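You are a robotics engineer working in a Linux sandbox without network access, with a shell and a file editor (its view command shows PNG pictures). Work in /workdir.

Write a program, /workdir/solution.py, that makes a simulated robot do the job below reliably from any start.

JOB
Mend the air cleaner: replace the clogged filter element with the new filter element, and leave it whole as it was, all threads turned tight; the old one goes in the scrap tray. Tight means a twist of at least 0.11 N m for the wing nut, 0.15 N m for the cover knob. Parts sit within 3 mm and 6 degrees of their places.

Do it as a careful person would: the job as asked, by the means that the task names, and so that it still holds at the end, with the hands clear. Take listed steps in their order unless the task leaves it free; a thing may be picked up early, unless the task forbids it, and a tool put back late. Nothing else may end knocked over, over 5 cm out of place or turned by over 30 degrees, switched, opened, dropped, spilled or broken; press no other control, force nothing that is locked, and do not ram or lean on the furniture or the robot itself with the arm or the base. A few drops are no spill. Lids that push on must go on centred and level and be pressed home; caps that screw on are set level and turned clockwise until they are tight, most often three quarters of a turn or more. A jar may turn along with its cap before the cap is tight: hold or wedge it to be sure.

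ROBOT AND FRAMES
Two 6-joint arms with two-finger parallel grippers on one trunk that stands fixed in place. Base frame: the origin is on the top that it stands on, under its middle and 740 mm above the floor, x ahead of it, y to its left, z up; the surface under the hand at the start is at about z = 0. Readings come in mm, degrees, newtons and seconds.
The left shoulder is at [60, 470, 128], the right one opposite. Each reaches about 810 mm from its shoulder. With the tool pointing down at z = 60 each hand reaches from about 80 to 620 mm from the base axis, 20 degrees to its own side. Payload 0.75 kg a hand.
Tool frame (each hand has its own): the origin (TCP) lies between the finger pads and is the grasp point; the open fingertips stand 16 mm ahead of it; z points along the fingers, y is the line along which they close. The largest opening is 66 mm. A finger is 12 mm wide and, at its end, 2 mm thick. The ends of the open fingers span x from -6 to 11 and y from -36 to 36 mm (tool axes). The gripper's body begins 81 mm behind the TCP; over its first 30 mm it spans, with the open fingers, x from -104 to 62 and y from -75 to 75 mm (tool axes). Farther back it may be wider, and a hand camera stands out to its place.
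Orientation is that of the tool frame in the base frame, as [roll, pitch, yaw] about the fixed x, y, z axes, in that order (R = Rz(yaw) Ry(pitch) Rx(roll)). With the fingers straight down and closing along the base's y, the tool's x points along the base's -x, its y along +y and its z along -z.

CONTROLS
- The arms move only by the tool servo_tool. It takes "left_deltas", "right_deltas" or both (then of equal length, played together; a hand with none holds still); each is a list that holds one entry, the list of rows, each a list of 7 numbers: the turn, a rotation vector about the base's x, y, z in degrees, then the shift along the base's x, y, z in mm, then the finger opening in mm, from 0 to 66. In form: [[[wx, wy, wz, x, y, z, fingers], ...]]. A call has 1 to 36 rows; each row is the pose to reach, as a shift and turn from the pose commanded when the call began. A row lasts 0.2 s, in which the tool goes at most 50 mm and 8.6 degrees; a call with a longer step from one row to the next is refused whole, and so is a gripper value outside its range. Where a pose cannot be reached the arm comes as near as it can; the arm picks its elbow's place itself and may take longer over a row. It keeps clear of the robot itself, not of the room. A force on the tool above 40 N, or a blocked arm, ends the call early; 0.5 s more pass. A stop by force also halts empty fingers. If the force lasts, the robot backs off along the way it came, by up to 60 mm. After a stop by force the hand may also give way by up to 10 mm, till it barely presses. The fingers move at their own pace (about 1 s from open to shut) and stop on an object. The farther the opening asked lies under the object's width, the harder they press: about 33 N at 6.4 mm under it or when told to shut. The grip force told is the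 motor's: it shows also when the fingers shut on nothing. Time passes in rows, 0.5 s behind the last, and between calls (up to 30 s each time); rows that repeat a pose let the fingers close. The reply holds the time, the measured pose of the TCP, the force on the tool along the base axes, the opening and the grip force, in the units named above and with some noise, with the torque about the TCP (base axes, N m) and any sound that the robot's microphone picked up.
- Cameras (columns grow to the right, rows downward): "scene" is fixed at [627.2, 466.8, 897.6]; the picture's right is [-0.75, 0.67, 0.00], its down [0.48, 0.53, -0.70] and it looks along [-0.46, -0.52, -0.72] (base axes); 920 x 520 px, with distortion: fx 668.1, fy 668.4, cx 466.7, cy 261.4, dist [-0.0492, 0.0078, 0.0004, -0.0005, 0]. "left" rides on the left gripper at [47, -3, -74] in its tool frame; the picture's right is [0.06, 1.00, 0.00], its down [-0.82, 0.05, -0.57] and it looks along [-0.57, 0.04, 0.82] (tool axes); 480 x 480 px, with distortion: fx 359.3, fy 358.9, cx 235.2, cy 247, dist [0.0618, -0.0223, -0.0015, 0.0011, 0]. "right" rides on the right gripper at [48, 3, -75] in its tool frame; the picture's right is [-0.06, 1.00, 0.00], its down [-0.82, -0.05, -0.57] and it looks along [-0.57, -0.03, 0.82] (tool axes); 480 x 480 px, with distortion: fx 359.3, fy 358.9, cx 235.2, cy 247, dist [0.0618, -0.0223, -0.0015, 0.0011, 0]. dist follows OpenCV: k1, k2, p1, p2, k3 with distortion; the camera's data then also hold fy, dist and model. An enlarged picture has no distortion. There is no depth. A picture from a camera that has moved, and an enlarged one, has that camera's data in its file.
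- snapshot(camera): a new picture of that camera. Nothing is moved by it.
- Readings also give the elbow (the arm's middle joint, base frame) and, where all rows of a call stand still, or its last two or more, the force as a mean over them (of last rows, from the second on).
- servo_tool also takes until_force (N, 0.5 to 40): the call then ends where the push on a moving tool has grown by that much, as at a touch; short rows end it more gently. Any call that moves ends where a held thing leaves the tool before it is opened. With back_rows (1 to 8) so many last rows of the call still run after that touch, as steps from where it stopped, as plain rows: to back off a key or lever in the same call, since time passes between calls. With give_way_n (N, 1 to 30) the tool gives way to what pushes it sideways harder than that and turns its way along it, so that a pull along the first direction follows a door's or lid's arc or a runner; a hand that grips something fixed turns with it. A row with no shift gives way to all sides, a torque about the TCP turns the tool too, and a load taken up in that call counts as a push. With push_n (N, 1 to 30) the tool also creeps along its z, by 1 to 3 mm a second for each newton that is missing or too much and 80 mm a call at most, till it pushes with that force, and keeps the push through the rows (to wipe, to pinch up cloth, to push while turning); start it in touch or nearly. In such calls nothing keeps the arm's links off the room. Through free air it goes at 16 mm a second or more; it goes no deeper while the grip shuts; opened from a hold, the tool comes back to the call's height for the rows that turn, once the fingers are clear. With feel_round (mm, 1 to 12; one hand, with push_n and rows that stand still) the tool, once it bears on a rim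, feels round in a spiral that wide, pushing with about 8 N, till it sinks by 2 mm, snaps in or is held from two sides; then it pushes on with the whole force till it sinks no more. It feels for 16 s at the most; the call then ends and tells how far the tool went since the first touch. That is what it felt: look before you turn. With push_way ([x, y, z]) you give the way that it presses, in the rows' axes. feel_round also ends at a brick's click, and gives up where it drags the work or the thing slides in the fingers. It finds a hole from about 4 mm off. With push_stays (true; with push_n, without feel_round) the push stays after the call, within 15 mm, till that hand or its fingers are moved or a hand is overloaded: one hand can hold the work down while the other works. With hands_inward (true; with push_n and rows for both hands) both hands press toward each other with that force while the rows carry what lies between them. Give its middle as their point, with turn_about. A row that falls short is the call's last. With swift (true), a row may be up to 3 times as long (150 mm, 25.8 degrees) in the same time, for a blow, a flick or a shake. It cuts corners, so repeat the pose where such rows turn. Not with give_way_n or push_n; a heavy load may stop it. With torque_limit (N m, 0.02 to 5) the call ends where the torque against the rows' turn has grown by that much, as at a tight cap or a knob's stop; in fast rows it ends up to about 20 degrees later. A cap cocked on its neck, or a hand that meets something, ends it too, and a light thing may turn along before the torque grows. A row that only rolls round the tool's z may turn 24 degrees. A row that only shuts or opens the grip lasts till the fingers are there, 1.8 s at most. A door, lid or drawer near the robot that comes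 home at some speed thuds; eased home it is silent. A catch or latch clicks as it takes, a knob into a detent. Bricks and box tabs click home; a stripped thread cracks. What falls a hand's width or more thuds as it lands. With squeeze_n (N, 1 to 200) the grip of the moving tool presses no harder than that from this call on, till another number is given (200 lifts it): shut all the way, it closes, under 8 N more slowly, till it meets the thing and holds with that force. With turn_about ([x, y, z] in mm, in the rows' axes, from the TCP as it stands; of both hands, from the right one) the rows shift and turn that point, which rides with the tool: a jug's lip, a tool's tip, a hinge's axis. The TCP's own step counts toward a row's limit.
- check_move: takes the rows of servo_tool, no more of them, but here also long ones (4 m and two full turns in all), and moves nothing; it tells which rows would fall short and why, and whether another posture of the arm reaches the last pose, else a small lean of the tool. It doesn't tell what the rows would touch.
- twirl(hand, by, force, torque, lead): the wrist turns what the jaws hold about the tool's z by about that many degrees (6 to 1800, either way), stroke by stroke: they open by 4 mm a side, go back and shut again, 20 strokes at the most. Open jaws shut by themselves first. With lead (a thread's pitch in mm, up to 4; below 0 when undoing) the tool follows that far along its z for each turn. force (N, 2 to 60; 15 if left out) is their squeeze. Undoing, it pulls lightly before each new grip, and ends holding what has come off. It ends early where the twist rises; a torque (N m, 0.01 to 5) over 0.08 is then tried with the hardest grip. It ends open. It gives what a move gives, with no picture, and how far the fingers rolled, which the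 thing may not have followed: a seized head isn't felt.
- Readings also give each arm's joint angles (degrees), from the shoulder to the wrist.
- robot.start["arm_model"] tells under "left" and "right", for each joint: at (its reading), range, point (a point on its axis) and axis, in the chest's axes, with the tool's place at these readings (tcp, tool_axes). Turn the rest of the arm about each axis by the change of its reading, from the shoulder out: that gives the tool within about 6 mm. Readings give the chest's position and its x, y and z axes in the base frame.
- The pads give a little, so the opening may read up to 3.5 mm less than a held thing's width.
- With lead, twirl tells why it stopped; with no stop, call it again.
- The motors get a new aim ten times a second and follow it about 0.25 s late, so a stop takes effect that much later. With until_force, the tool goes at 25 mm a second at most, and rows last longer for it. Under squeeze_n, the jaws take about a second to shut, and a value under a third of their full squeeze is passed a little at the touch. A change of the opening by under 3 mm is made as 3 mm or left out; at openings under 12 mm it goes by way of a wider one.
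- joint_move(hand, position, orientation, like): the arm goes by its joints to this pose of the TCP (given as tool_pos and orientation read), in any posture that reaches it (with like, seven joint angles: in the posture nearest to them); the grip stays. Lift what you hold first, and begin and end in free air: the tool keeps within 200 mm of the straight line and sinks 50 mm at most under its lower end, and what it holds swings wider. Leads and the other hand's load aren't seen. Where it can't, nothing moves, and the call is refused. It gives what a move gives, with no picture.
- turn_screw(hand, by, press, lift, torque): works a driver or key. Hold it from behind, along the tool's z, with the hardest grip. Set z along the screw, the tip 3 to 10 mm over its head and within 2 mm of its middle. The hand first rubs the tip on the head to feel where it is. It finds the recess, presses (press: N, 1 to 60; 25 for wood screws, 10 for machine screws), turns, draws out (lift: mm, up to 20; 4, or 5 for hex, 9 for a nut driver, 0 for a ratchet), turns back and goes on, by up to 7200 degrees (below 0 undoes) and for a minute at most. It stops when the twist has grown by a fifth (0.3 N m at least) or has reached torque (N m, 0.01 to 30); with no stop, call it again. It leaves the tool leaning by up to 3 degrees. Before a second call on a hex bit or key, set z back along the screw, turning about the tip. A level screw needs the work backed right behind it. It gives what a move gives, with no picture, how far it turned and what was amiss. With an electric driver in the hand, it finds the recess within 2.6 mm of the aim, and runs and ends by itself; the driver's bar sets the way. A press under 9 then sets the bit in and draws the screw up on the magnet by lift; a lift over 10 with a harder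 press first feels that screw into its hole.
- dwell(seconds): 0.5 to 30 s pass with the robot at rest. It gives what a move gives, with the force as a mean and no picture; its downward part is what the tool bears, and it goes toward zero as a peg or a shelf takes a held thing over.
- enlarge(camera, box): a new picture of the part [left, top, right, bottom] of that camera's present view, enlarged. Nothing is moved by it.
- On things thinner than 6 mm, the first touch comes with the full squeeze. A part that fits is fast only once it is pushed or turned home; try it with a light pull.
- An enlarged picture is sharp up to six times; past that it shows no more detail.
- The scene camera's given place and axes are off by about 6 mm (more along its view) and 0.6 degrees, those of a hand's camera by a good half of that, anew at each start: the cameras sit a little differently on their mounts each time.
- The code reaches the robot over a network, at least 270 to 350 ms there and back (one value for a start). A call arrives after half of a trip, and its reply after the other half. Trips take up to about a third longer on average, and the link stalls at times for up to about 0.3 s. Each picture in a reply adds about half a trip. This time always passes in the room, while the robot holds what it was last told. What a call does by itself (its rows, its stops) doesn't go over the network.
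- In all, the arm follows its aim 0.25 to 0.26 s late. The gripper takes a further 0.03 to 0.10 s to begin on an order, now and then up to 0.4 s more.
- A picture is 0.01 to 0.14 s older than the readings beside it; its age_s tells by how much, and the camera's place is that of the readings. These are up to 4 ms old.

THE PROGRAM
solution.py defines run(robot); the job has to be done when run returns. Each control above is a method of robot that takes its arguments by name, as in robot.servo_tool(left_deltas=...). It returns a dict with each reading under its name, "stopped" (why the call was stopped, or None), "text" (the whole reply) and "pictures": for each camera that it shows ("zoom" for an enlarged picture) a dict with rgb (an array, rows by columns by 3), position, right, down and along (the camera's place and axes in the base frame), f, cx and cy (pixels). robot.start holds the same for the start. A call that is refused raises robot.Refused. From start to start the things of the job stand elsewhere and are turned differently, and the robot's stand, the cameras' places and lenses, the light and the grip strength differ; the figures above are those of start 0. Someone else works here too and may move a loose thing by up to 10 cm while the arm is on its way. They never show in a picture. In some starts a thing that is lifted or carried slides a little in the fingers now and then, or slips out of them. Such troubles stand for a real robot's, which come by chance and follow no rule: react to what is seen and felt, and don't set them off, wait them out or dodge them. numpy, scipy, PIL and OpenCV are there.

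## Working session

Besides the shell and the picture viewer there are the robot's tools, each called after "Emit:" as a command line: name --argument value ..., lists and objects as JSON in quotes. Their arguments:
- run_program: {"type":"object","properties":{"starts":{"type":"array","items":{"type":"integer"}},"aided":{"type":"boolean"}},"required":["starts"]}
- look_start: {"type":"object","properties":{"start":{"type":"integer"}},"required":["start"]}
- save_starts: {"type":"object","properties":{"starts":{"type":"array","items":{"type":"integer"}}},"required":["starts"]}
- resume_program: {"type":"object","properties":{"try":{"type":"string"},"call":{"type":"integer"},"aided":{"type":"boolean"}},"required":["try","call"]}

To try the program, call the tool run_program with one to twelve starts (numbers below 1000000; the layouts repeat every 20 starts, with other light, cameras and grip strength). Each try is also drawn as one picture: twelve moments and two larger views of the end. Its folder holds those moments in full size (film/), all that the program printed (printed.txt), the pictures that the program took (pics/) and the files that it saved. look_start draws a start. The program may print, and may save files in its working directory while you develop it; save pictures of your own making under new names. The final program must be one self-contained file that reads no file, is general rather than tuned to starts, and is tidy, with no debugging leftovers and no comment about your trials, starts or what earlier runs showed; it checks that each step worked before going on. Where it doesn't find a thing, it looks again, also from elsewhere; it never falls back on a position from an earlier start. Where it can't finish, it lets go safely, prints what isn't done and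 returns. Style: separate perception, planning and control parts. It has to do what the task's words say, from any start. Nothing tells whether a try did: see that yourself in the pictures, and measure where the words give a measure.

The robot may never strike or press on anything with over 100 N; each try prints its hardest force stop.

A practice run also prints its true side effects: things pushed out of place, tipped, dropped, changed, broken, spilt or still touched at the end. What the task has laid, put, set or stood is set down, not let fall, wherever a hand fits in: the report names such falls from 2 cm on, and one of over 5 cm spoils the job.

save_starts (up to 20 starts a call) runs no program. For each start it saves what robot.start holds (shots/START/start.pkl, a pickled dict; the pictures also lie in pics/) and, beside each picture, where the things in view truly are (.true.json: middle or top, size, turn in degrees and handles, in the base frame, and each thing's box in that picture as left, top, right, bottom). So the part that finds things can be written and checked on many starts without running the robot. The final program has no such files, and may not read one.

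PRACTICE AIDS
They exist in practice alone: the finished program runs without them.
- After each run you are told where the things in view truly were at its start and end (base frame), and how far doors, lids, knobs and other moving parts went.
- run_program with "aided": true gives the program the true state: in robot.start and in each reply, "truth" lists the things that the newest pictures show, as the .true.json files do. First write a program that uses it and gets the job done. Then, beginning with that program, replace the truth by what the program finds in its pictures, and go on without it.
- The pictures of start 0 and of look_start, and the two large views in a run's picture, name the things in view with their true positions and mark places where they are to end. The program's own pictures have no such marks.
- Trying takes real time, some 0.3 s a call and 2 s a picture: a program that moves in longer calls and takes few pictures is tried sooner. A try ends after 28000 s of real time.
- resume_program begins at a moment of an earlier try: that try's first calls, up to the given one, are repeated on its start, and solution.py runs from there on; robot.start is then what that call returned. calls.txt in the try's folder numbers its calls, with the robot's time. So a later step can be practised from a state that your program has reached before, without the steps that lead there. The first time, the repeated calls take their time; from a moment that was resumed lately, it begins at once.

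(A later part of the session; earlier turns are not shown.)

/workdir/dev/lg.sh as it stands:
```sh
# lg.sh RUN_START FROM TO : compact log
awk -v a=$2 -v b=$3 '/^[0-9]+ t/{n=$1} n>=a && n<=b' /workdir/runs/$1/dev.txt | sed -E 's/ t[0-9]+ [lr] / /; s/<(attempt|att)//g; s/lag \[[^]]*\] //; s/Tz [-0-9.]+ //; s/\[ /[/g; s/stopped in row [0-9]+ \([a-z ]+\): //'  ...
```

```bash
cd /workdir; sed -n '925,1010p' runs/030_start2/dev.txt | sed -E 's/ t[0-9]+ [lr] / /; s/<(attempt|att)//g; s/\[ /[/g' | cut -c1-190
```

```text
915 glide<slide_on<install [121.8 -107.1 112.7] h89 tl6.8 lag [0.4 0.5 -0.8] F [2 1 5] Tz 0.14 w 51.1  
916 trim<slide_on<install [122.4 -106.6 112.5] h90 tl7.2 lag [-0. 0.4 -0.9] F [2 2 2] Tz 0.11 w 51.1  
917 trim<slide_on<install [122.3 -107.1 112.5] h90 tl7.3 lag [-0.2 0.3 -0.6] F [1 -2 -1] Tz 0.08 w 51.1  
918 trim<slide_on<install [122.8 -107.3 112.7] h90 tl7.8 lag [-0.2 0.2 -0.7] F [2 -2 -3] Tz 0.17 w 51.1  
919 trim<slide_on<install [122.9 -107.3 112.8] h90 tl8.0 lag [-0.3 0.2 -0.8] F [3 1 1] Tz 0.12 w 51.1  
920 trim<slide_on<install [124.2 -107.4 113.1] h90 tl8.8 lag [-0.4 0.2 -0.9] F [1 -6 -3] Tz 0.1 w 51.1  
921 trim<slide_on<install [125. -107.7 113.5] h89 tl9.3 lag [-0.3 0.1 -0.6] F [3 -1 -1] Tz 0.13 w 51.1  
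922 trim<slide_on<install [126.4 -108.1 113.8] h89 tl10.4 lag [-0.3 0. -0.5] F [4 -2 -1] Tz 0.12 w 51.1  
923 trim<slide_on<install [127.6 -108.3 114.7] h90 tl11.6 lag [-0.4 0.1 -0.7] F [6 0 0] Tz 0.21 w 51.1  
924 glide<slide_on<install [128.3 -107.5 111.3] h89 tl12.2 lag [0.3 0.7 -1. ] F [5 -1 7] Tz 0.25 w 51.1  
925 glide<slide_on<install [128.7 -107.2 111. ] h89 tl13.0 lag [0.6 0.9 -1.4] F [6 0 15] Tz 0.24 w 51.1  
926 glide<slide_on<install [129.4 -108.5 115. ] h90 tl13.7 lag [-1.2 -0.5 -0.2] F [4 1 -8] Tz 0.15 w 51.1  
927 glide<slide_on<install [130.1 -108.9 121.8] h89 tl14.1 lag [-1. -0.6 -0.1] F [3 1 -9] Tz 0.14 w 51.1  
SEE cover see_held<measure c0.97 s0.78 v0.73 [112.8 -103.4 49.1] moved [0.2 -1.9 0.7 0.1 -0. 0.9] ERR [-0.7 -0.6 0.7] yaw 0.4 tilt 15.0/12
929 glide<slide_on<install [131.5 -107.5 119.3] h88 tl14.8 lag [0.1 0.9 -1.2] F [4 0 5] Tz 0.26 w 51.1  
930 glide<slide_on<install [131.9 -107.4 115.4] h88 tl15.3 lag [0.1 0.7 -1. ] F [4 1 4] Tz 0.25 w 51.1  
931 trim<slide_on<install [133.7 -108.7 116.6] h89 tl17.0 lag [-0.1 0.4 -0.1] F [6 -1 -2] Tz 0.23 w 51.1  
932 trim<slide_on<install [134.6 -109.5 118.7] h89 tl19.2 lag [-0.3 0.3 -0.1] F [8 -5 -6] Tz 0.25 w 51.3  
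933 trim<slide_on<install [135.8 -110.1 121.4] h88 tl21.5 lag [-0.3 0.2 0.1] F [10 -2 -4] Tz 0.26 w 51.8  
934 trim<slide_on<install [137.8 -110.3 124.4] h88 tl23.9 lag [-0.3 0.1 0.2] F [12 -2 -6] Tz 0.23 w 52.0  
935 trim<slide_on<install [138.9 -111.1 128.6] h87 tl26.7 lag [-0.4 0.2 0.3] F [13 -6 -8] Tz 0.22 w 52.7  
936 trim<slide_on<install [140.7 -111.4 133.2] h86 tl29.7 lag [-0.4 0.1 0.6] F [13 -4 -6] Tz 0.21 w 53.4  
937 trim<slide_on<install [143.5 -112.5 138.5] h85 tl32.9 lag [-0.4 0.1 0.7] F [13 -6 -6] Tz 0.21 w 53.6  
938 trim<slide_on<install [148.2 -113.8 145.3] h84 tl36.4 lag [-0.4 0.1 1. ] F [18 -4 -8] Tz 0.09 w 53.6  
939 glide<slide_on<install [148.7 -108.9 143. ] h82 tl37.8 lag [0.1 1. -0.7] F [12 -4 5] Tz 0.14 w 53.8  
940 glide<slide_on<install [148.7 -106.3 137.7] h82 tl38.9 lag [0.1 0.6 -0.3] F [11 1 6] Tz 0.17 w 53.8  
941 glide<slide_on<install [148.7 -105.8 133.5] h82 tl39.3 lag [0.1 0.9 -0.6] F [7 2 4] Tz 0.14 w 53.8  
942 glide<slide_on<install [149. -106.9 128.9] h82 tl39.9 lag [0.2 0.6 -0.6] F [6 1 6] Tz 0.24 w 53.8  
943 glide<slide_on<install [148.9 -107.2 125.2] h82 tl40.6 lag [0.1 0.8 -0.9] F [4 0 6] Tz 0.16 w 53.8  
944 glide<slide_on<install [148.8 -106.8 124.3] h81 tl41.6 lag [0.4 1. -1.2] F [6 -1 13] Tz 0.14 w 54.1  
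945 glide<slide_on<install [149.9 -105.6 129.3] h80 tl42.4 lag [-1. -0.5 -0.1] F [4 -1 -8] Tz -0.04 w 54.1  
946 glide<slide_on<install [150.7 -104.9 135.5] h80 tl43.0 lag [-1.2 -0.2 -0.2] F [4 0 -8] Tz -0.14 w 54.1  
947 glide<slide_on<install [151.6 -104.7 143.9] h80 tl43.8 lag [-1.2 -0.1 -0.3] F [2 0 -7] Tz -0.05 w 53.8  
948 glide<slide_on<install [148. -103.9 153.1] h79 tl44.8 lag [-0.9 -0.5 -0.2] F [2 0 -7] Tz -0.14 w 53.8  
SEE cover see_held<measure c0.86 s0.21 v0.54 [112.2 -87.4 96.2] moved [7.6 -14.3 -3.5 -0.9 0.2 0.1] ERR [5.1 -4.8 2.8] yaw -15.0 tilt 45.2/26
!!! TROUBLE measure<slide_on<install the cover lies askew in the fingers
950 travel<fly<view_from [244.8 -192.6 220.1] h56 tl0.1 lag [-0.1 -0. -0.6] F [-5 -9 -7] Tz 0.03 w 53.6  
952 travel<fly<approach [277.8 -138.9 116.6] h89 tl0.8 lag [0. 0.9 -1.6] F [1 1 4] Tz 0.04 w 53.6  
953 hover<approach<set_down [278. -139.4 108.3] h89 tl1.4 lag [0.4 0.3 -0.9] F [1 2 2] Tz -0.06 w 53.6  
954 hover<approach<set_down [278.5 -138.5 101.6] h89 tl1.4 lag [0.3 0.3 -0.7] F [0 2 3] Tz 0.01 w 53.6  
955 hover<approach<set_down [279.8 -139.6 96.1] h88 tl1.3 lag [0.3 0.5 -1.1] F [0 -1 6] Tz -0.05 w 52.9  
SEE cover see_held<set_down c0.88 s0.22 v0.52 [285.5 -158.8 23. ] moved [4. -18.7 2.7 -5.8 -0.3 0.9] ERR [0.2 -4.7 2.8] yaw 3.5 tilt 6.0/25
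957 glide<set_down<park [279.9 -138.4 95.1] h88 tl1.4 lag [0.4 0.8 -1.2] F [1 1 10] Tz 0.04 w 52.9  
958 relax<release<set_down [279.8 -138.7 95.1] h88 tl1.3 lag [-0.3 -0. -0.8] F [-2 -1 -3] Tz 0.03 w 52.9  
959 grip<release<set_down [279.4 -138.8 95.2] h88 tl1.2 lag [-0.3 -0. -0.9] F [-1 -2 -2] Tz 0.07 w 66.0  
960 rise<set_down<park [280. -139.1 134.7] h88 tl1.0 lag [-1.2 -0.3 -0.7] F [0 -1 -6] Tz 0.0 w 66.0  
SEE cover see_on_bench<set_down c0.98 s1.00 v0.51 [281.5 -162.7 -0.2] moved [1. -23.1 -0.2 0. -0. 14.4] ERR [-0.5 -2. -0.2] yaw 0.1 tilt 0.0/0
962 travel<fly<view_from [133. -165.3 223.1] h77 tl0.9 lag [-0.7 0.7 -0.5] F [2 6 2] Tz -0.02 w 66.0  
SEE scrap tray find<take_stock c0.90 s0.88 v0.28 [1.3 161.2 -0. ] moved [-41.9 4.6 -0. -0. 0. 0.2] ERR [0.3 -0.2 -0. ] yaw 0.4 tilt 0.0/0
SEE cover knob find<take_stock c0.53 s0.55 v1.00 [152.6 40.5 -0. ] moved [6.7 -16.8 -0. 0. -0. -11.2] ERR [-17.7 310.7 -0. ] yaw -10.9 tilt 0.0/0
SEE cover find<take_stock c0.90 s0.98 v0.61 [279.2 -161.5 -0.1] moved [17. 7.5 -0.1 0. -0. -0.1] ERR [-2.7 -0.8 -0.1] yaw -0.1 tilt 0.0/0
SEE clogged filter element find<take_stock c0.75 s0.81 v1.00 [150.9 69.6 0.5] moved [1.3 16.8 0.5 0.1 -0. 0.9] ERR [-0.3 -2.3 0.5] yaw 0.8 tilt 0.1/0
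964 travel<fly<view_from [206.3 -136.7 219.5] h147 tl0.6 lag [-0.5 0.5 -1.4] F [-4 -9 -6] Tz -0.03 w 66.0  
SEE cover knob find<take_stock c0.68 s0.59 v0.71 [150. 40.5 -0. ] moved [10.7 -7.5 -0. -0. 0. -18.2] ERR [-20.3 310.6 -0. ] yaw 12.1 tilt 0.0/0
SEE cover knob find<take_stock c0.67 s0.71 v0.62 [-503.4 -13.4 -0.1] moved [5.9 0.6 -0.1 0. 0. 2.1] ERR [-673.8 258.6 -0.1] yaw 2.3 tilt 0.0/0
966 travel<fly<view_from [84.5 -108.4 221. ] h7 tl0.8 lag [-0. 0. -0.6] F [0 -7 -4] Tz 0.01 w 66.0  
SEE cover knob find<take_stock c0.88 s0.93 v1.00 [171.9 -271.2 0. ] moved [-2.3 3.6 0. -0. 0. -0.5] ERR [0.7 -1.1 0. ] yaw -0.3 tilt 0.0/0
SEE cover find<take_stock c0.86 s0.94 v1.00 [279.8 -161.4 2.2] moved [8.1 -1.2 2.2 -0.1 0.1 0.6] ERR [-2. -0.6 2.2] yaw 0.7 tilt 0.2/0
968 travel<fly<view_from [177.5 -380.4 297.9] h89 tl0.9 lag [-0.5 0.1 -0.8] F [0 1 -6] Tz -0.01 w 66.0  
SEE scrap tray find<take_stock c0.76 s0.56 v0.27 [81.5 -420.4 0. ] moved [8.1 -33.3 0. -0. 0. 44.8] ERR [78.8 -582.1 0. ] yaw 44.9 tilt 0.0/0
970 travel<fly<view_from [351.1 -370.8 294.8] h89 tl0.2 lag [-0.2 0.3 -1.3] F [-7 -2 -6] Tz -0.02 w 66.0  
972 travel<fly<view_from [319.7 -155.5 292.8] h90 tl0.6 lag [-0.8 0.9 -1.4] F [-7 -9 -8] Tz 0.05 w 66.0  
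SEE scrap tray find<take_stock c0.62 s0.56 v0.43 [105.1 -94.8 0. ] moved [-37. 22.2 0. -0. -0. 0.2] ERR [103.4 -256.6 0. ] yaw 0.4 tilt 0.0/0
974 travel<fly<view_from [160.3 -187.2 297.5] h90 tl0.6 lag [-1.2 1.3 -1.1] F [3 8 7] Tz 0.04 w 66.0  
SEE scrap tray find<take_stock c0.99 s0.77 v0.84 [1.9 160.1 0. ] moved [-16.5 40.9 0. -0. 0.1 0.2] ERR [0.9 -1.4 0. ] yaw 0.4 tilt 0.1/0
976 travel<fly<view_from [244.4 -213.4 221.1] h54 tl0.4 lag [0.1 0.9 -0.9] F [0 1 4] Tz 0.01 w 66.0  
978 travel<fly<approach [280. -160. 141.8] h105 tl0.3 lag [-0.1 1. -1.4] F [1 1 5] Tz 0.0 w 66.0  
979 hover<approach<pick [280.1 -161. 135.5] h105 tl0.2 lag [-0.3 1.1 -1.5] F [0 2 4] Tz -0.07 w 66.0  
980 hover<approach<pick [280.3 -161.4 125.4] h105 tl0.3 lag [-0.1 0.9 -1.3] F [1 1 3] Tz 0.0 w 66.0  
981 hover<approach<pick [279.8 -161.8 119.5] h105 tl0.2 lag [0. 0.8 -1.3] F [2 0 4] Tz -0.02 w 66.0  
SEE cover see_on_bench<pick c0.98 s1.00 v0.80 [281.5 -162.4 -0.5] moved [1.8 -1. -2.7 -0. -0. -0.5] ERR [-0.3 -1.6 -0.5] yaw 0.2 tilt 0.2/0
983 glide<pick<install [281.2 -162.4 110.1] h105 tl0.4 lag [-0. 1. -1.3] F [1 1 5] Tz -0.01 w 66.0  
984 glide<pick<install [282.4 -163.8 101.1] h104 tl0.8 lag [0.1 0.8 -1.3] F [1 2 4] Tz -0.03 w 66.0  
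985 glide<pick<install [280.4 -161.3 92.9] h104 tl0.3 lag [-0. 1.1 -1.6] F [1 1 4] Tz 0.02 w 66.0  
986 glide<pick<install [281.3 -162.3 87.9] h105 tl0.5 lag [-0. 1. -1.5] F [1 2 5] Tz -0.06 w 66.0  
987 glide<pick<install [281.9 -162.7 83.4] h104 tl0.4 lag [0.1 0.9 -1.3] F [1 2 3] Tz 0.01 w 66.0  
988 glide<pick<install [280.8 -162.1 80.7] h104 tl0.3 lag [-0. 1. -1.6] F [1 2 5] Tz 0.0 w 66.0  
989 glide<pick<install [281.9 -162.5 79. ] h104 tl0.3 lag [0.1 0.8 -1.3] F [1 1 3] Tz -0.04 w 66.0  
990 glide<pick<install [280.6 -162.1 77.4] h104 tl0.3 lag [-0. 0.9 -1.5] F [0 0 4] Tz 0.09 w 66.0  
SEE cover see_on_bench<pick c0.98 s0.98 v0.80 [281.6 -161.2 -1.3] moved [0.1 1.2 -0.9 -0. -0.2 -0.3] ERR [-0.3 -0.4 -1.3] yaw -0.1 tilt 0.2/0
992 grip<grasp<pick [280. -160.9 76.6] h104 tl0.3 lag [-0. 0.8 -1.1] F [3 6 8] Tz -0.08 w 51.1  
993 rise<pick<install [280.3 -161.5 116.3] h104 tl0.4 lag [-1.2 -0.3 -0.8] F [1 1 -8] Tz 0.05 w 51.1  
994 travel<fly<approach [122.8 -105.1 148.4] h90 tl0.4 lag [0.1 0.6 -0.8] F [0 2 3] Tz 0.0 w 51.1  
995 hover<approach<slide_on [121.7 -104.9 141.2] h90 tl0.4 lag [0. 0.7 -0.9] F [0 1 3] Tz 0.03 w 51.1  
996 hover<approach<slide_on [122.7 -105.7 134.9] h91 tl0.3 lag [0. 0.7 -0.9] F [0 2 4] Tz -0.06 w 51.1  
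997 hover<approach<slide_on [122.2 -106.4 127.8] h90 tl0.2 lag [0.1 0.6 -0.9] F [1 2 4] Tz -0.02 w 51.1  
```

```bash
cd /workdir; sed -n '885,925p' runs/030_start2/dev.txt | sed -E 's/ t[0-9]+ [lr] / /; s/<(attempt|att)//g; s/\[ /[/g' | cut -c1-170;  sed -n '1011,1050p' runs/030_start2/dev.txt | sed -E 's/ t[0-9]+ [lr] / /; s/<(attempt|att)//g; s/\[ /[/g' | cut -c1-170
```

```text
875 trim<slide_on<install [120.3 -105.6 115.1] h90 tl1.8 lag [-0.1 0.3 -0.7] F [1 3 2] Tz -0.05 w 51.1  
876 trim<slide_on<install [120.8 -107.5 115. ] h90 tl1.6 lag [-0.2 0.3 -0.9] F [-1 -3 -2] Tz -0.03 w 51.1  
877 trim<slide_on<install [119.8 -105.7 114.6] h90 tl2.0 lag [-0.3 0.1 -0.7] F [0 1 0] Tz 0.01 w 51.1  
878 trim<slide_on<install [120.8 -105.7 114.7] h90 tl1.9 lag [-0.3 0.2 -0.4] F [1 3 -1] Tz -0.03 w 51.1  
879 trim<slide_on<install [121.1 -105.9 114.7] h90 tl1.8 lag [-0.3 0.1 -0.3] F [1 4 -2] Tz -0.06 w 51.1  
880 trim<slide_on<install [119.4 -106.4 114.8] h90 tl2.2 lag [-0.4 0.2 -0.5] F [1 2 -1] Tz 0.05 w 51.1  
881 trim<slide_on<install [120.3 -106.3 114.7] h90 tl2.0 lag [-0.4 0.1 -0.9] F [0 1 0] Tz -0.02 w 51.1  
882 glide<slide_on<install [120.9 -106.6 112.5] h90 tl1.8 lag [0.4 0.7 -1.1] F [0 4 10] Tz -0.01 w 51.1  
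883 glide<slide_on<install [121.9 -108.6 117.1] h90 tl1.5 lag [-0.9 -0.5 -0.5] F [0 0 -8] Tz -0.02 w 51.1  
884 glide<slide_on<install [120.6 -107.1 122.1] h90 tl2.1 lag [-1. -0.4 -0.4] F [-1 0 -7] Tz 0.01 w 51.1  
SEE cover see_held<measure c0.97 s0.76 v0.76 [117.9 -105.7 45.5] moved [-0.1 -0.4 -0. -0.5 0.2 0.1] ERR [0.2 0.4 0.5] yaw 1.0 tilt 2.8/1
886 glide<slide_on<install [120.9 -108.7 119.9] h90 tl1.8 lag [0.4 0.5 -0.8] F [0 2 4] Tz -0.01 w 51.1  
887 glide<slide_on<install [121.8 -109. 116.3] h90 tl1.7 lag [0.2 0.8 -1.2] F [0 2 4] Tz -0.04 w 51.1  
888 trim<slide_on<install [119.6 -107.9 115.6] h90 tl2.4 lag [-0. 0.3 -0.8] F [0 5 2] Tz 0.07 w 51.1  
889 trim<slide_on<install [121.9 -109. 115.3] h90 tl2.0 lag [-0.2 0.2 -0.9] F [-1 -1 0] Tz -0.08 w 51.1  
890 trim<slide_on<install [119.6 -107.3 115.4] h89 tl2.6 lag [-0.3 0.3 -0.9] F [0 -1 -1] Tz 0.04 w 51.1  
891 trim<slide_on<install [121.3 -108.8 115.4] h90 tl2.1 lag [-0.3 0.2 -0.6] F [0 1 -2] Tz -0.03 w 51.1  
892 trim<slide_on<install [120.1 -107.2 115.4] h90 tl2.7 lag [-0.4 0.2 -0.8] F [-1 4 0] Tz 0.04 w 51.1  
893 trim<slide_on<install [121.8 -108.1 115.5] h89 tl2.1 lag [-0.4 0.2 -0.5] F [0 2 -2] Tz -0.05 w 51.1  
894 trim<slide_on<install [120.8 -108.3 115.5] h90 tl2.5 lag [-0.4 0.2 -0.5] F [1 1 -1] Tz 0.0 w 51.1  
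895 glide<slide_on<install [121.2 -108.8 112. ] h90 tl2.3 lag [0.2 0.6 -1. ] F [0 1 4] Tz -0.01 w 51.1  
896 glide<slide_on<install [120.4 -108.5 108.7] h90 tl2.5 lag [0.1 0.8 -1.2] F [0 1 3] Tz 0.04 w 51.1  
897 glide<slide_on<install [120.5 -108.4 108. ] h90 tl2.7 lag [0.4 0.9 -1.5] F [0 1 12] Tz -0.01 w 51.1  
898 glide<slide_on<install [122.1 -107.7 112.1] h90 tl2.4 lag [-1.2 -0.3 -0.8] F [0 -1 -7] Tz -0.05 w 51.1  
899 glide<slide_on<install [120.3 -106.2 117.9] h90 tl3.1 lag [-1.1 -0.3 -0.5] F [1 1 -6] Tz 0.06 w 51.1  
SEE cover see_held<measure c0.97 s0.77 v0.76 [116.2 -104.3 41.7] moved [-0.2 -0.2 0.1 -0.1 0.2 0.1] ERR [-0.7 -0.4 0.6] yaw 0.3 tilt 4.0/2
901 glide<slide_on<install [120.4 -107. 114.6] h90 tl3.0 lag [0.2 0.5 -0.7] F [0 1 3] Tz -0.01 w 51.1  
902 glide<slide_on<install [122.1 -107.8 111.8] h89 tl2.7 lag [0.1 0.7 -1.1] F [0 0 6] Tz -0.03 w 51.1  
903 trim<slide_on<install [121.6 -107.6 111.8] h90 tl3.3 lag [-0.1 0.5 -1.2] F [0 1 7] Tz 0.07 w 51.1  
904 trim<slide_on<install [121.5 -107.6 111.8] h90 tl3.8 lag [-0.2 0.3 -1.2] F [2 0 3] Tz 0.06 w 51.1  
905 trim<slide_on<install [121.5 -107.5 112.2] h90 tl4.0 lag [-0.3 0.3 -1.2] F [1 1 4] Tz 0.05 w 51.1  
906 trim<slide_on<install [121.5 -107.5 112.2] h90 tl4.2 lag [-0.3 0.2 -1.1] F [1 0 4] Tz 0.07 w 51.1  
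907 trim<slide_on<install [121.5 -107.4 112.3] h90 tl4.6 lag [-0.4 0.2 -1.3] F [2 2 4] Tz 0.05 w 51.1  
908 trim<slide_on<install [121.4 -107.4 112.4] h90 tl4.9 lag [-0.4 0.1 -1.2] F [1 0 3] Tz 0.02 w 51.1  
909 trim<slide_on<install [121.3 -107.4 112.4] h90 tl5.0 lag [-0.3 0.1 -1. ] F [0 2 4] Tz 0.05 w 51.1  
910 glide<slide_on<install [120.6 -108.2 109. ] h90 tl5.5 lag [0.3 0.5 -1.1] F [0 0 4] Tz 0.06 w 51.1  
911 glide<slide_on<install [120.6 -108.2 107.8] h90 tl5.7 lag [0.5 0.7 -1.4] F [1 2 12] Tz 0.09 w 51.1  
912 glide<slide_on<install [121.3 -107.6 112. ] h90 tl6.1 lag [-1.1 -0.4 -0.8] F [1 0 -8] Tz 0.01 w 51.1  
913 glide<slide_on<install [121.3 -106.7 116.9] h90 tl6.6 lag [-1.2 -0.3 -0.7] F [1 1 -8] Tz 0.04 w 51.1  
SEE cover see_held<measure c0.97 s0.78 v0.76 [112.7 -104.1 40.7] moved [-0.1 0.1 -0. 0.1 0. 0.2] ERR [-0.7 0.2 0.4] yaw 0.6 tilt 7.5/6
915 glide<slide_on<install [121.8 -107.1 112.7] h89 tl6.8 lag [0.4 0.5 -0.8] F [2 1 5] Tz 0.14 w 51.1  
SEE cover see_held<measure c0.95 s0.84 v0.76 [123.1 -107.8 48.7] moved [0.4 -1. -1.2 -2.1 -0.1 0.2] ERR [0.2 0.9 -1.4] yaw -0.1 tilt 2.0/0
999 glide<slide_on<install [121. -108. 123.5] h90 tl0.2 lag [0.1 0.5 -0.8] F [0 1 3] Tz 0.04 w 51.1  
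1000 glide<slide_on<install [122.4 -107.7 120.6] h90 tl0.3 lag [0. 0.7 -1. ] F [1 2 4] Tz -0.02 w 51.1  
1001 trim<slide_on<install [120.7 -107.9 120.3] h90 tl0.4 lag [-0.2 0.4 -0.6] F [0 3 2] Tz 0.04 w 51.1  
1002 trim<slide_on<install [122.4 -108.2 120.2] h90 tl0.4 lag [-0.3 0.2 -0.8] F [0 1 0] Tz -0.06 w 51.1  
1003 trim<slide_on<install [120. -107.2 120.3] h90 tl1.1 lag [-0.5 0.3 -1. ] F [0 0 -1] Tz 0.06 w 51.1  
1004 trim<slide_on<install [123.1 -107.7 120.1] h90 tl0.5 lag [-0.5 0.2 -0.4] F [0 2 -2] Tz -0.03 w 51.1  
1005 trim<slide_on<install [120.1 -107.9 120.1] h90 tl1.1 lag [-0.5 0.2 -0.6] F [1 4 -1] Tz 0.04 w 51.1  
1006 trim<slide_on<install [121.4 -108. 120.3] h90 tl0.7 lag [-0.5 0.2 -1. ] F [0 0 -1] Tz 0.0 w 51.1  
1007 glide<slide_on<install [122.5 -107.7 116.7] h90 tl0.8 lag [0. 0.7 -0.9] F [0 2 3] Tz -0.02 w 51.1  
1008 glide<slide_on<install [120.7 -108.5 113.6] h90 tl1.4 lag [0.1 0.6 -1.1] F [0 2 4] Tz 0.01 w 51.1  
1009 glide<slide_on<install [121.5 -107.7 110.1] h90 tl1.8 lag [0.1 0.6 -0.9] F [0 1 3] Tz -0.05 w 51.1  
1010 glide<slide_on<install [121.7 -108.1 107. ] h90 tl1.8 lag [-0. 0.9 -1.3] F [0 3 4] Tz -0.06 w 51.1  
1011 glide<slide_on<install [121.4 -108.3 105.3] h90 tl2.4 lag [0.5 0.6 -1.1] F [0 4 14] Tz 0.0 w 51.1  
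SEE cover see_held<measure c0.94 s0.81 v0.76 [120.7 -106.6 25.8] moved [0.1 -0.2 -0.8 -1.1 -0.1 0.2] ERR [-0.4 2.4 -2.2] yaw -0.2 tilt 1.3/2
1013 relax<release<install [121.3 -108.6 104.8] h90 tl2.4 lag [-0.5 -0.1 -0.7] F [0 0 -2] Tz 0.11 w 51.1  
1014 grip<release<install [121.4 -108.6 105. ] h89 tl2.4 lag [-0.4 -0.1 -0.7] F [-2 -3 -3] Tz 0.06 w 66.0  
1015 rise<install [121.8 -108.2 131.3] h89 tl2.7 lag [-0.9 -0.4 -0.5] F [0 1 -6] Tz -0.01 w 66.0  
1016 travel<fly<view_from [122.4 -107.5 139.9] h90 tl0.1 lag [0.1 -0.1 -0.7] F [-1 -9 -3] Tz -0.03 w 66.0  
SEE cover sight_on_stud<seek_on_stud c0.98 s1.00 v0.77 [121.4 -109.4 26.6] moved [-0.3 -1.2 0.6 -0.1 -0.1 -0.1] ERR [-0.4 -1.1 0.6] yaw -0.1 tilt 0.1/0
END new filter element [-1. 1. 49.] yaw -90.0 tilt 0
END air cleaner cover [0. 0. 68.] yaw 90.0 tilt 0
END wing nut [0. 0. 93.] yaw 37.0 tilt 0
=== STEP install cover knob call 1017 t 1357.2
1018 travel<fly<view_from [141.1 -328. 223.3] h61 tl1.1 lag [-0.4 1. -0.5] F [2 4 4] Tz -0.02 w 66.0  
1020 travel<fly<approach [171.8 -271.6 84.7] h90 tl0.1 lag [0.6 0.8 -1.5] F [1 1 4] Tz 0.02 w 57.0  
1021 hover<approach<pick [171.8 -272.1 76.1] h90 tl0.1 lag [0.7 0.7 -1.4] F [0 2 4] Tz 0.01 w 57.0  
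1022 hover<approach<pick [171.1 -271. 68.8] h90 tl0.4 lag [0.7 0.7 -1.5] F [0 2 5] Tz 0.04 w 57.0  
1023 hover<approach<pick [173.2 -272. 61.5] h90 tl0.4 lag [0.5 1. -1.8] F [1 1 5] Tz -0.05 w 57.0  
SEE cover knob see_on_bench<pick c0.93 s0.99 v1.00 [170.5 -269.4 -1.5] moved [-1.4 1.8 -1.6 0. 0. 0.8] ERR [-0.7 0.6 -1.5] yaw 0.6 tilt 0.0/0
1025 glide<pick<install [169.9 -270.5 52.3] h90 tl1.1 lag [0.7 0.8 -1.6] F [1 1 4] Tz 0.09 w 57.0  
1026 glide<pick<install [169.9 -270.1 43.8] h90 tl1.2 lag [0.8 0.8 -1.7] F [0 2 5] Tz 0.06 w 57.0  
1027 glide<pick<install [170.7 -270.4 37.5] h90 tl1.2 lag [0.9 0.6 -1.4] F [1 2 4] Tz -0.03 w 57.0  
1028 glide<pick<install [169.2 -270.5 31.4] h90 tl1.6 lag [1.1 0.5 -1.5] F [0 2 4] Tz 0.06 w 57.0  
1029 glide<pick<install [169.8 -271.4 24.8] h90 tl1.5 lag [1. 0.5 -1.5] F [0 1 4] Tz -0.01 w 57.0  
1030 glide<pick<install [169.6 -270.8 21.5] h90 tl1.7 lag [1. 0.6 -1.5] F [0 2 5] Tz 0.07 w 57.0  
1031 glide<pick<install [169.3 -270.6 19.7] h90 tl1.8 lag [1. 0.7 -1.8] F [2 2 4] Tz -0.01 w 57.0  
SEE cover knob see_on_bench<pick c0.95 s0.91 v1.00 [170.3 -269.2 -1. ] moved [-0.2 0.2 0.5 0. -0. -0.2] ERR [-0.9 0.9 -1. ] yaw 0.4 tilt 0.0/0
1033 grip<grasp<pick [169.3 -271. 18.9] h90 tl1.7 lag [0.8 0.7 -1.7] F [0 3 10] Tz -0.04 w 32.0  
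1034 rise<pick<install [170.5 -271.9 62.4] h89 tl1.7 lag [-0. -0.3 -1.1] F [0 0 -6] Tz -0.04 w 32.0  
```

```bash
cd /workdir; grep -h "see_held" runs/030_start{0,2,6,13}/dev.txt | grep SEE | sed -E 's/ +/ /g; s/\[ /[/g; s/c[0-9.]+ s([0-9.]+) v[0-9.]+ \[[^]]*\]/s\1/; s/SEE //; s/see_held<//' | sort -s -k1,2 | awk '{k=$1$2; c[k]++; if (c[k]<=9) print}' | cut -c1-150
```

```text
clogged filter element set_down s0.95 moved [0.1 2.3 -3.6 2.2 -0.1 -0.3] ERR [0.4 -0.9 -2. ] yaw -0.5 tilt 1.8/1
clogged filter element set_down s0.92 moved [-0.1 -1. -1.8 0.8 0. 0.2] ERR [-1. -1.2 -0.7] yaw 0.1 tilt 0.2/0
clogged filter element set_down s0.86 moved [-0.1 1.4 0.1 -1.2 0.1 -0.1] ERR [-2.5 -3.9 -0.3] yaw -0.1 tilt 1.2/1
clogged filter element set_down s0.86 moved [0. -0.2 -1.7 -1.2 0. 0.1] ERR [1. 1.2 -1.7] yaw 0.1 tilt 0.8/0
clogged filter element set_down s0.91 moved [0.1 0.1 -0. 2. -0.1 -0.5] ERR [3.9 -0.9 -0.8] yaw -0.0 tilt 2.3/1
cover knob set_down s0.96 moved [-0.1 -1.6 0.3 0.2 -0. 11. ] ERR [0. -0.9 0.2] yaw 0.9 tilt 0.3/1
cover knob set_down s0.94 moved [-0.1 -1.3 0.3 -0.2 -0. 3.4] ERR [-0.1 0.5 -0.5] yaw 0.9 tilt 0.2/1
cover knob measure s0.98 moved [0.3 -1. 0.1 -1.2 -0.5 1.3] ERR [0.3 -0.1 0.9] yaw 0.1 tilt 1.1/1
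cover knob measure s0.96 moved [0.2 -0.9 -0.2 -0.3 -0.1 1.2] ERR [0.2 -0.6 0.7] yaw 0.5 tilt 2.0/0
cover knob set_down s0.92 moved [0.1 1.5 0.2 0.6 -0. -8.4] ERR [1.3 1.5 1.1] yaw -0.3 tilt 0.7/0
cover knob measure s0.93 moved [-0.2 -0.6 0.2 -0.5 0.1 0.4] ERR [0.9 -0.7 0.3] yaw 0.6 tilt 0.8/1
cover knob measure s0.95 moved [-0. 0.1 -0.4 0.5 -0. 0.5] ERR [0.5 -0.6 0.6] yaw 0.6 tilt 1.4/0
cover knob set_down s0.84 moved [0. 1.3 0.7 -0.7 0.1 -7.9] ERR [-1.2 4.7 1. ] yaw -0.9 tilt 0.7/2
cover measure s0.74 moved [0.1 -0.4 0.1 0. 0.4 0.2] ERR [-0. -0.6 0.6] yaw 0.9 tilt 0.5/1
cover measure s0.76 moved [-0.4 -0.2 0.1 -0.1 0.4 -0. ] ERR [-0.4 0.5 0.8] yaw 0.7 tilt 2.1/1
cover measure s0.76 moved [-0.1 -0.4 -0. -0.5 0.2 0.1] ERR [0.2 0.4 0.5] yaw 1.0 tilt 2.8/1
cover measure s0.77 moved [-0.2 -0.2 0.1 -0.1 0.2 0.1] ERR [-0.7 -0.4 0.6] yaw 0.3 tilt 4.0/2
cover measure s0.78 moved [-0.1 0.1 -0. 0.1 0. 0.2] ERR [-0.7 0.2 0.4] yaw 0.6 tilt 7.5/6
cover measure s0.78 moved [0.2 -1.9 0.7 0.1 -0. 0.9] ERR [-0.7 -0.6 0.7] yaw 0.4 tilt 15.0/12
cover measure s0.21 moved [7.6 -14.3 -3.5 -0.9 0.2 0.1] ERR [5.1 -4.8 2.8] yaw -15.0 tilt 45.2/26
cover measure s0.84 moved [0.4 -1. -1.2 -2.1 -0.1 0.2] ERR [0.2 0.9 -1.4] yaw -0.1 tilt 2.0/0
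cover measure s0.81 moved [0.1 -0.2 -0.8 -1.1 -0.1 0.2] ERR [-0.4 2.4 -2.2] yaw -0.2 tilt 1.3/2
cover set_down s0.86 moved [-0.2 -0.2 0.3 0.4 -0. 0.5] ERR [0.3 -1.4 0. ] yaw 0.1 tilt 0.7/0
cover set_down s0.96 moved [-0. -2.8 -0.2 -0.7 0.2 -0.3] ERR [-0.8 -1. -1.5] yaw 0.0 tilt 0.9/1
cover set_down s0.22 moved [4. -18.7 2.7 -5.8 -0.3 0.9] ERR [0.2 -4.7 2.8] yaw 3.5 tilt 6.0/25
cover set_down s0.85 moved [-0.2 -0.6 -0.2 -0.5 0.2 1.2] ERR [-0.2 0.5 -0.5] yaw 1.3 tilt 0.8/1
cover set_down s0.73 moved [0.2 2.7 0.2 0.6 -0.2 -0. ] ERR [-0.6 3.3 -1.4] yaw 0.0 tilt 0.5/2
new filter element measure s0.90 moved [-0.1 0.5 0.3 0.3 0. -0. ] ERR [0.4 -1.2 -2.2] yaw 0.2 tilt 0.6/1
new filter element measure s1.00 moved [1.1 -3.3 7.7 -4.6 -0.1 0.3] ERR [-0.2 -0.9 -1.4] yaw -0.4 tilt 7.4/7
new filter element measure s0.99 moved [0.3 -0.3 2.2 0.3 -0.3 -0.8] ERR [-0.7 -0.9 -2. ] yaw -0.2 tilt 9.7/7
new filter element measure s0.99 moved [0.8 -1.6 3.3 -0.7 -0.2 -0.2] ERR [-0.4 -0.6 -1.5] yaw -1.1 tilt 11.3/9
new filter element measure s0.99 moved [0.6 -2.5 1.6 -3.6 -0.3 1.2] ERR [0.2 -1. -2.1] yaw -0.9 tilt 13.6/12
new filter element measure s0.98 moved [0.5 -1.7 1.7 -2.4 -0.4 0.4] ERR [0.1 -0.5 -2.1] yaw -0.6 tilt 14.2/12
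new filter element measure s1.00 moved [-0.2 -2.5 -3.4 -4.9 -0.1 1.6] ERR [0. -0.5 -2.2] yaw -0.5 tilt 9.5/9
new filter element measure s0.97 moved [0.2 0.1 0.6 0.4 -0.2 -0.7] ERR [-0.1 -0.3 -2.1] yaw -1.1 tilt 10.7/9
new filter element measure s0.98 moved [0.2 -2. 0.4 -3.9 -0.4 0.9] ERR [-0. -1.2 -1.4] yaw -1.0 tilt 13.0/12
sealing washer set_down s1.00 moved [-0. 0.5 -0.2 0.3 0. 0.2] ERR [0.4 -2. -1. ] yaw 0.0 tilt 0.6/0
sealing washer set_down s1.00 moved [-0. -0.5 -0.6 0.6 0. 0.3] ERR [-0.6 -0.7 -1.6] yaw 0.0 tilt 0.5/1
sealing washer measure s1.00 moved [-0. -0.5 -0.8 2. 0. 1. ] ERR [0.4 -0.6 -1. ] yaw 0.0 tilt 2.2/1
sealing washer measure s1.00 moved [0. -0.4 0.9 0.6 0. -0.2] ERR [-1.1 -0.7 0.1] yaw 0.0 tilt 0.8/0
sealing washer set_down s1.00 moved [-0.1 -0. -0.1 -1. 0. 1. ] ERR [1.2 1.2 0.4] yaw 0.0 tilt 0.9/1
sealing washer measure s0.99 moved [0.1 0. -0.8 -2. 0. 0.7] ERR [-0.4 1.1 -0.9] yaw 0.0 tilt 1.9/0
sealing washer measure s1.00 moved [-0.1 0.2 0.6 -0.4 -0. -0.1] ERR [0.3 1.9 -0.1] yaw 0.0 tilt 1.8/1
wide washer set_down s0.98 moved [-0.2 -0.3 -0.4 2.5 0.1 -1.3] ERR [0.2 -1.2 -0.8] yaw 0.0 tilt 2.3/1
wide washer set_down s0.95 moved [-0.2 -0.6 -0. -1.3 0.1 0.7] ERR [-0.4 -1. -1.4] yaw 0.0 tilt 1.4/1
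wide washer measure s0.83 moved [-0.1 -0.8 0.2 -0.3 -0.1 1.7] ERR [-0.2 -1.4 0.5] yaw 0.0 tilt 0.4/0
wide washer measure s0.92 moved [-0.1 -0.1 0.3 -1.6 -0.1 -1.6] ERR [-0.4 -0.6 0.1] yaw 0.0 tilt 2.3/1
wide washer measure s0.95 moved [0.2 0. 0. -1.1 0.1 0.2] ERR [-0.5 -0.6 0.3] yaw 0.0 tilt 3.2/2
wide washer set_down s0.95 moved [0.2 0.8 -0.1 -0.3 -0.1 1.2] ERR [1. 1.8 0.5] yaw 0.0 tilt 0.3/1
wide washer measure s1.00 moved [-0.1 1. 1.2 -0.7 0.1 0.6] ERR [-0.2 1.2 0.4] yaw 0.0 tilt 0.3/1
wide washer measure s1.00 moved [0.2 -0. -0.1 1.7 0.1 2.1] ERR [0.6 1.9 0.6] yaw 0.0 tilt 2.7/1
wing nut set_down s0.95 moved [-0.2 -2.3 2.3 -1.1 -0.1 -0.2] ERR [-0.1 -2.1 0.4] yaw -0.2 tilt 1.1/2
wing nut set_down s0.75 moved [0.2 -2.7 2. -0. -0.3 0.5] ERR [-0.4 -1.5 -0.4] yaw 0.5 tilt 0.2/0
wing nut measure s0.84 moved [0.5 -1.7 1.1 0.1 0.1 0.7] ERR [0.8 -1.7 1. ] yaw 0.3 tilt 0.1/1
wing nut measure s0.79 moved [0.2 -0.7 0.4 -0.4 0.1 3.3] ERR [0.4 -1.5 2.4] yaw 0.4 tilt 0.8/0
wing nut set_down s0.75 moved [0. 2.7 2.3 -0.9 0.2 1.3] ERR [0.5 2.3 1.1] yaw 0.2 tilt 1.0/2
wing nut measure s0.94 moved [-0. -0.7 1. -0. -0.2 -0.1] ERR [0.9 -2. 1.3] yaw -0.2 tilt 0.4/1
wing nut measure s0.89 moved [0.5 -1.1 -0.6 -3.7 -1. 14.2] ERR [0.9 -1.6 1.5] yaw 0.5 tilt 2.2/0
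wing nut set_down s0.91 moved [0.1 2.3 2.8 0.1 0.3 0.2] ERR [-2.1 4.7 1.1] yaw 0.2 tilt 0.6/0
wing nut set_down s0.91 moved [-0. 0.2 0.2 0.3 0.2 0.1] ERR [-1.6 4.7 1.8] yaw -0.4 tilt 0.2/1
```

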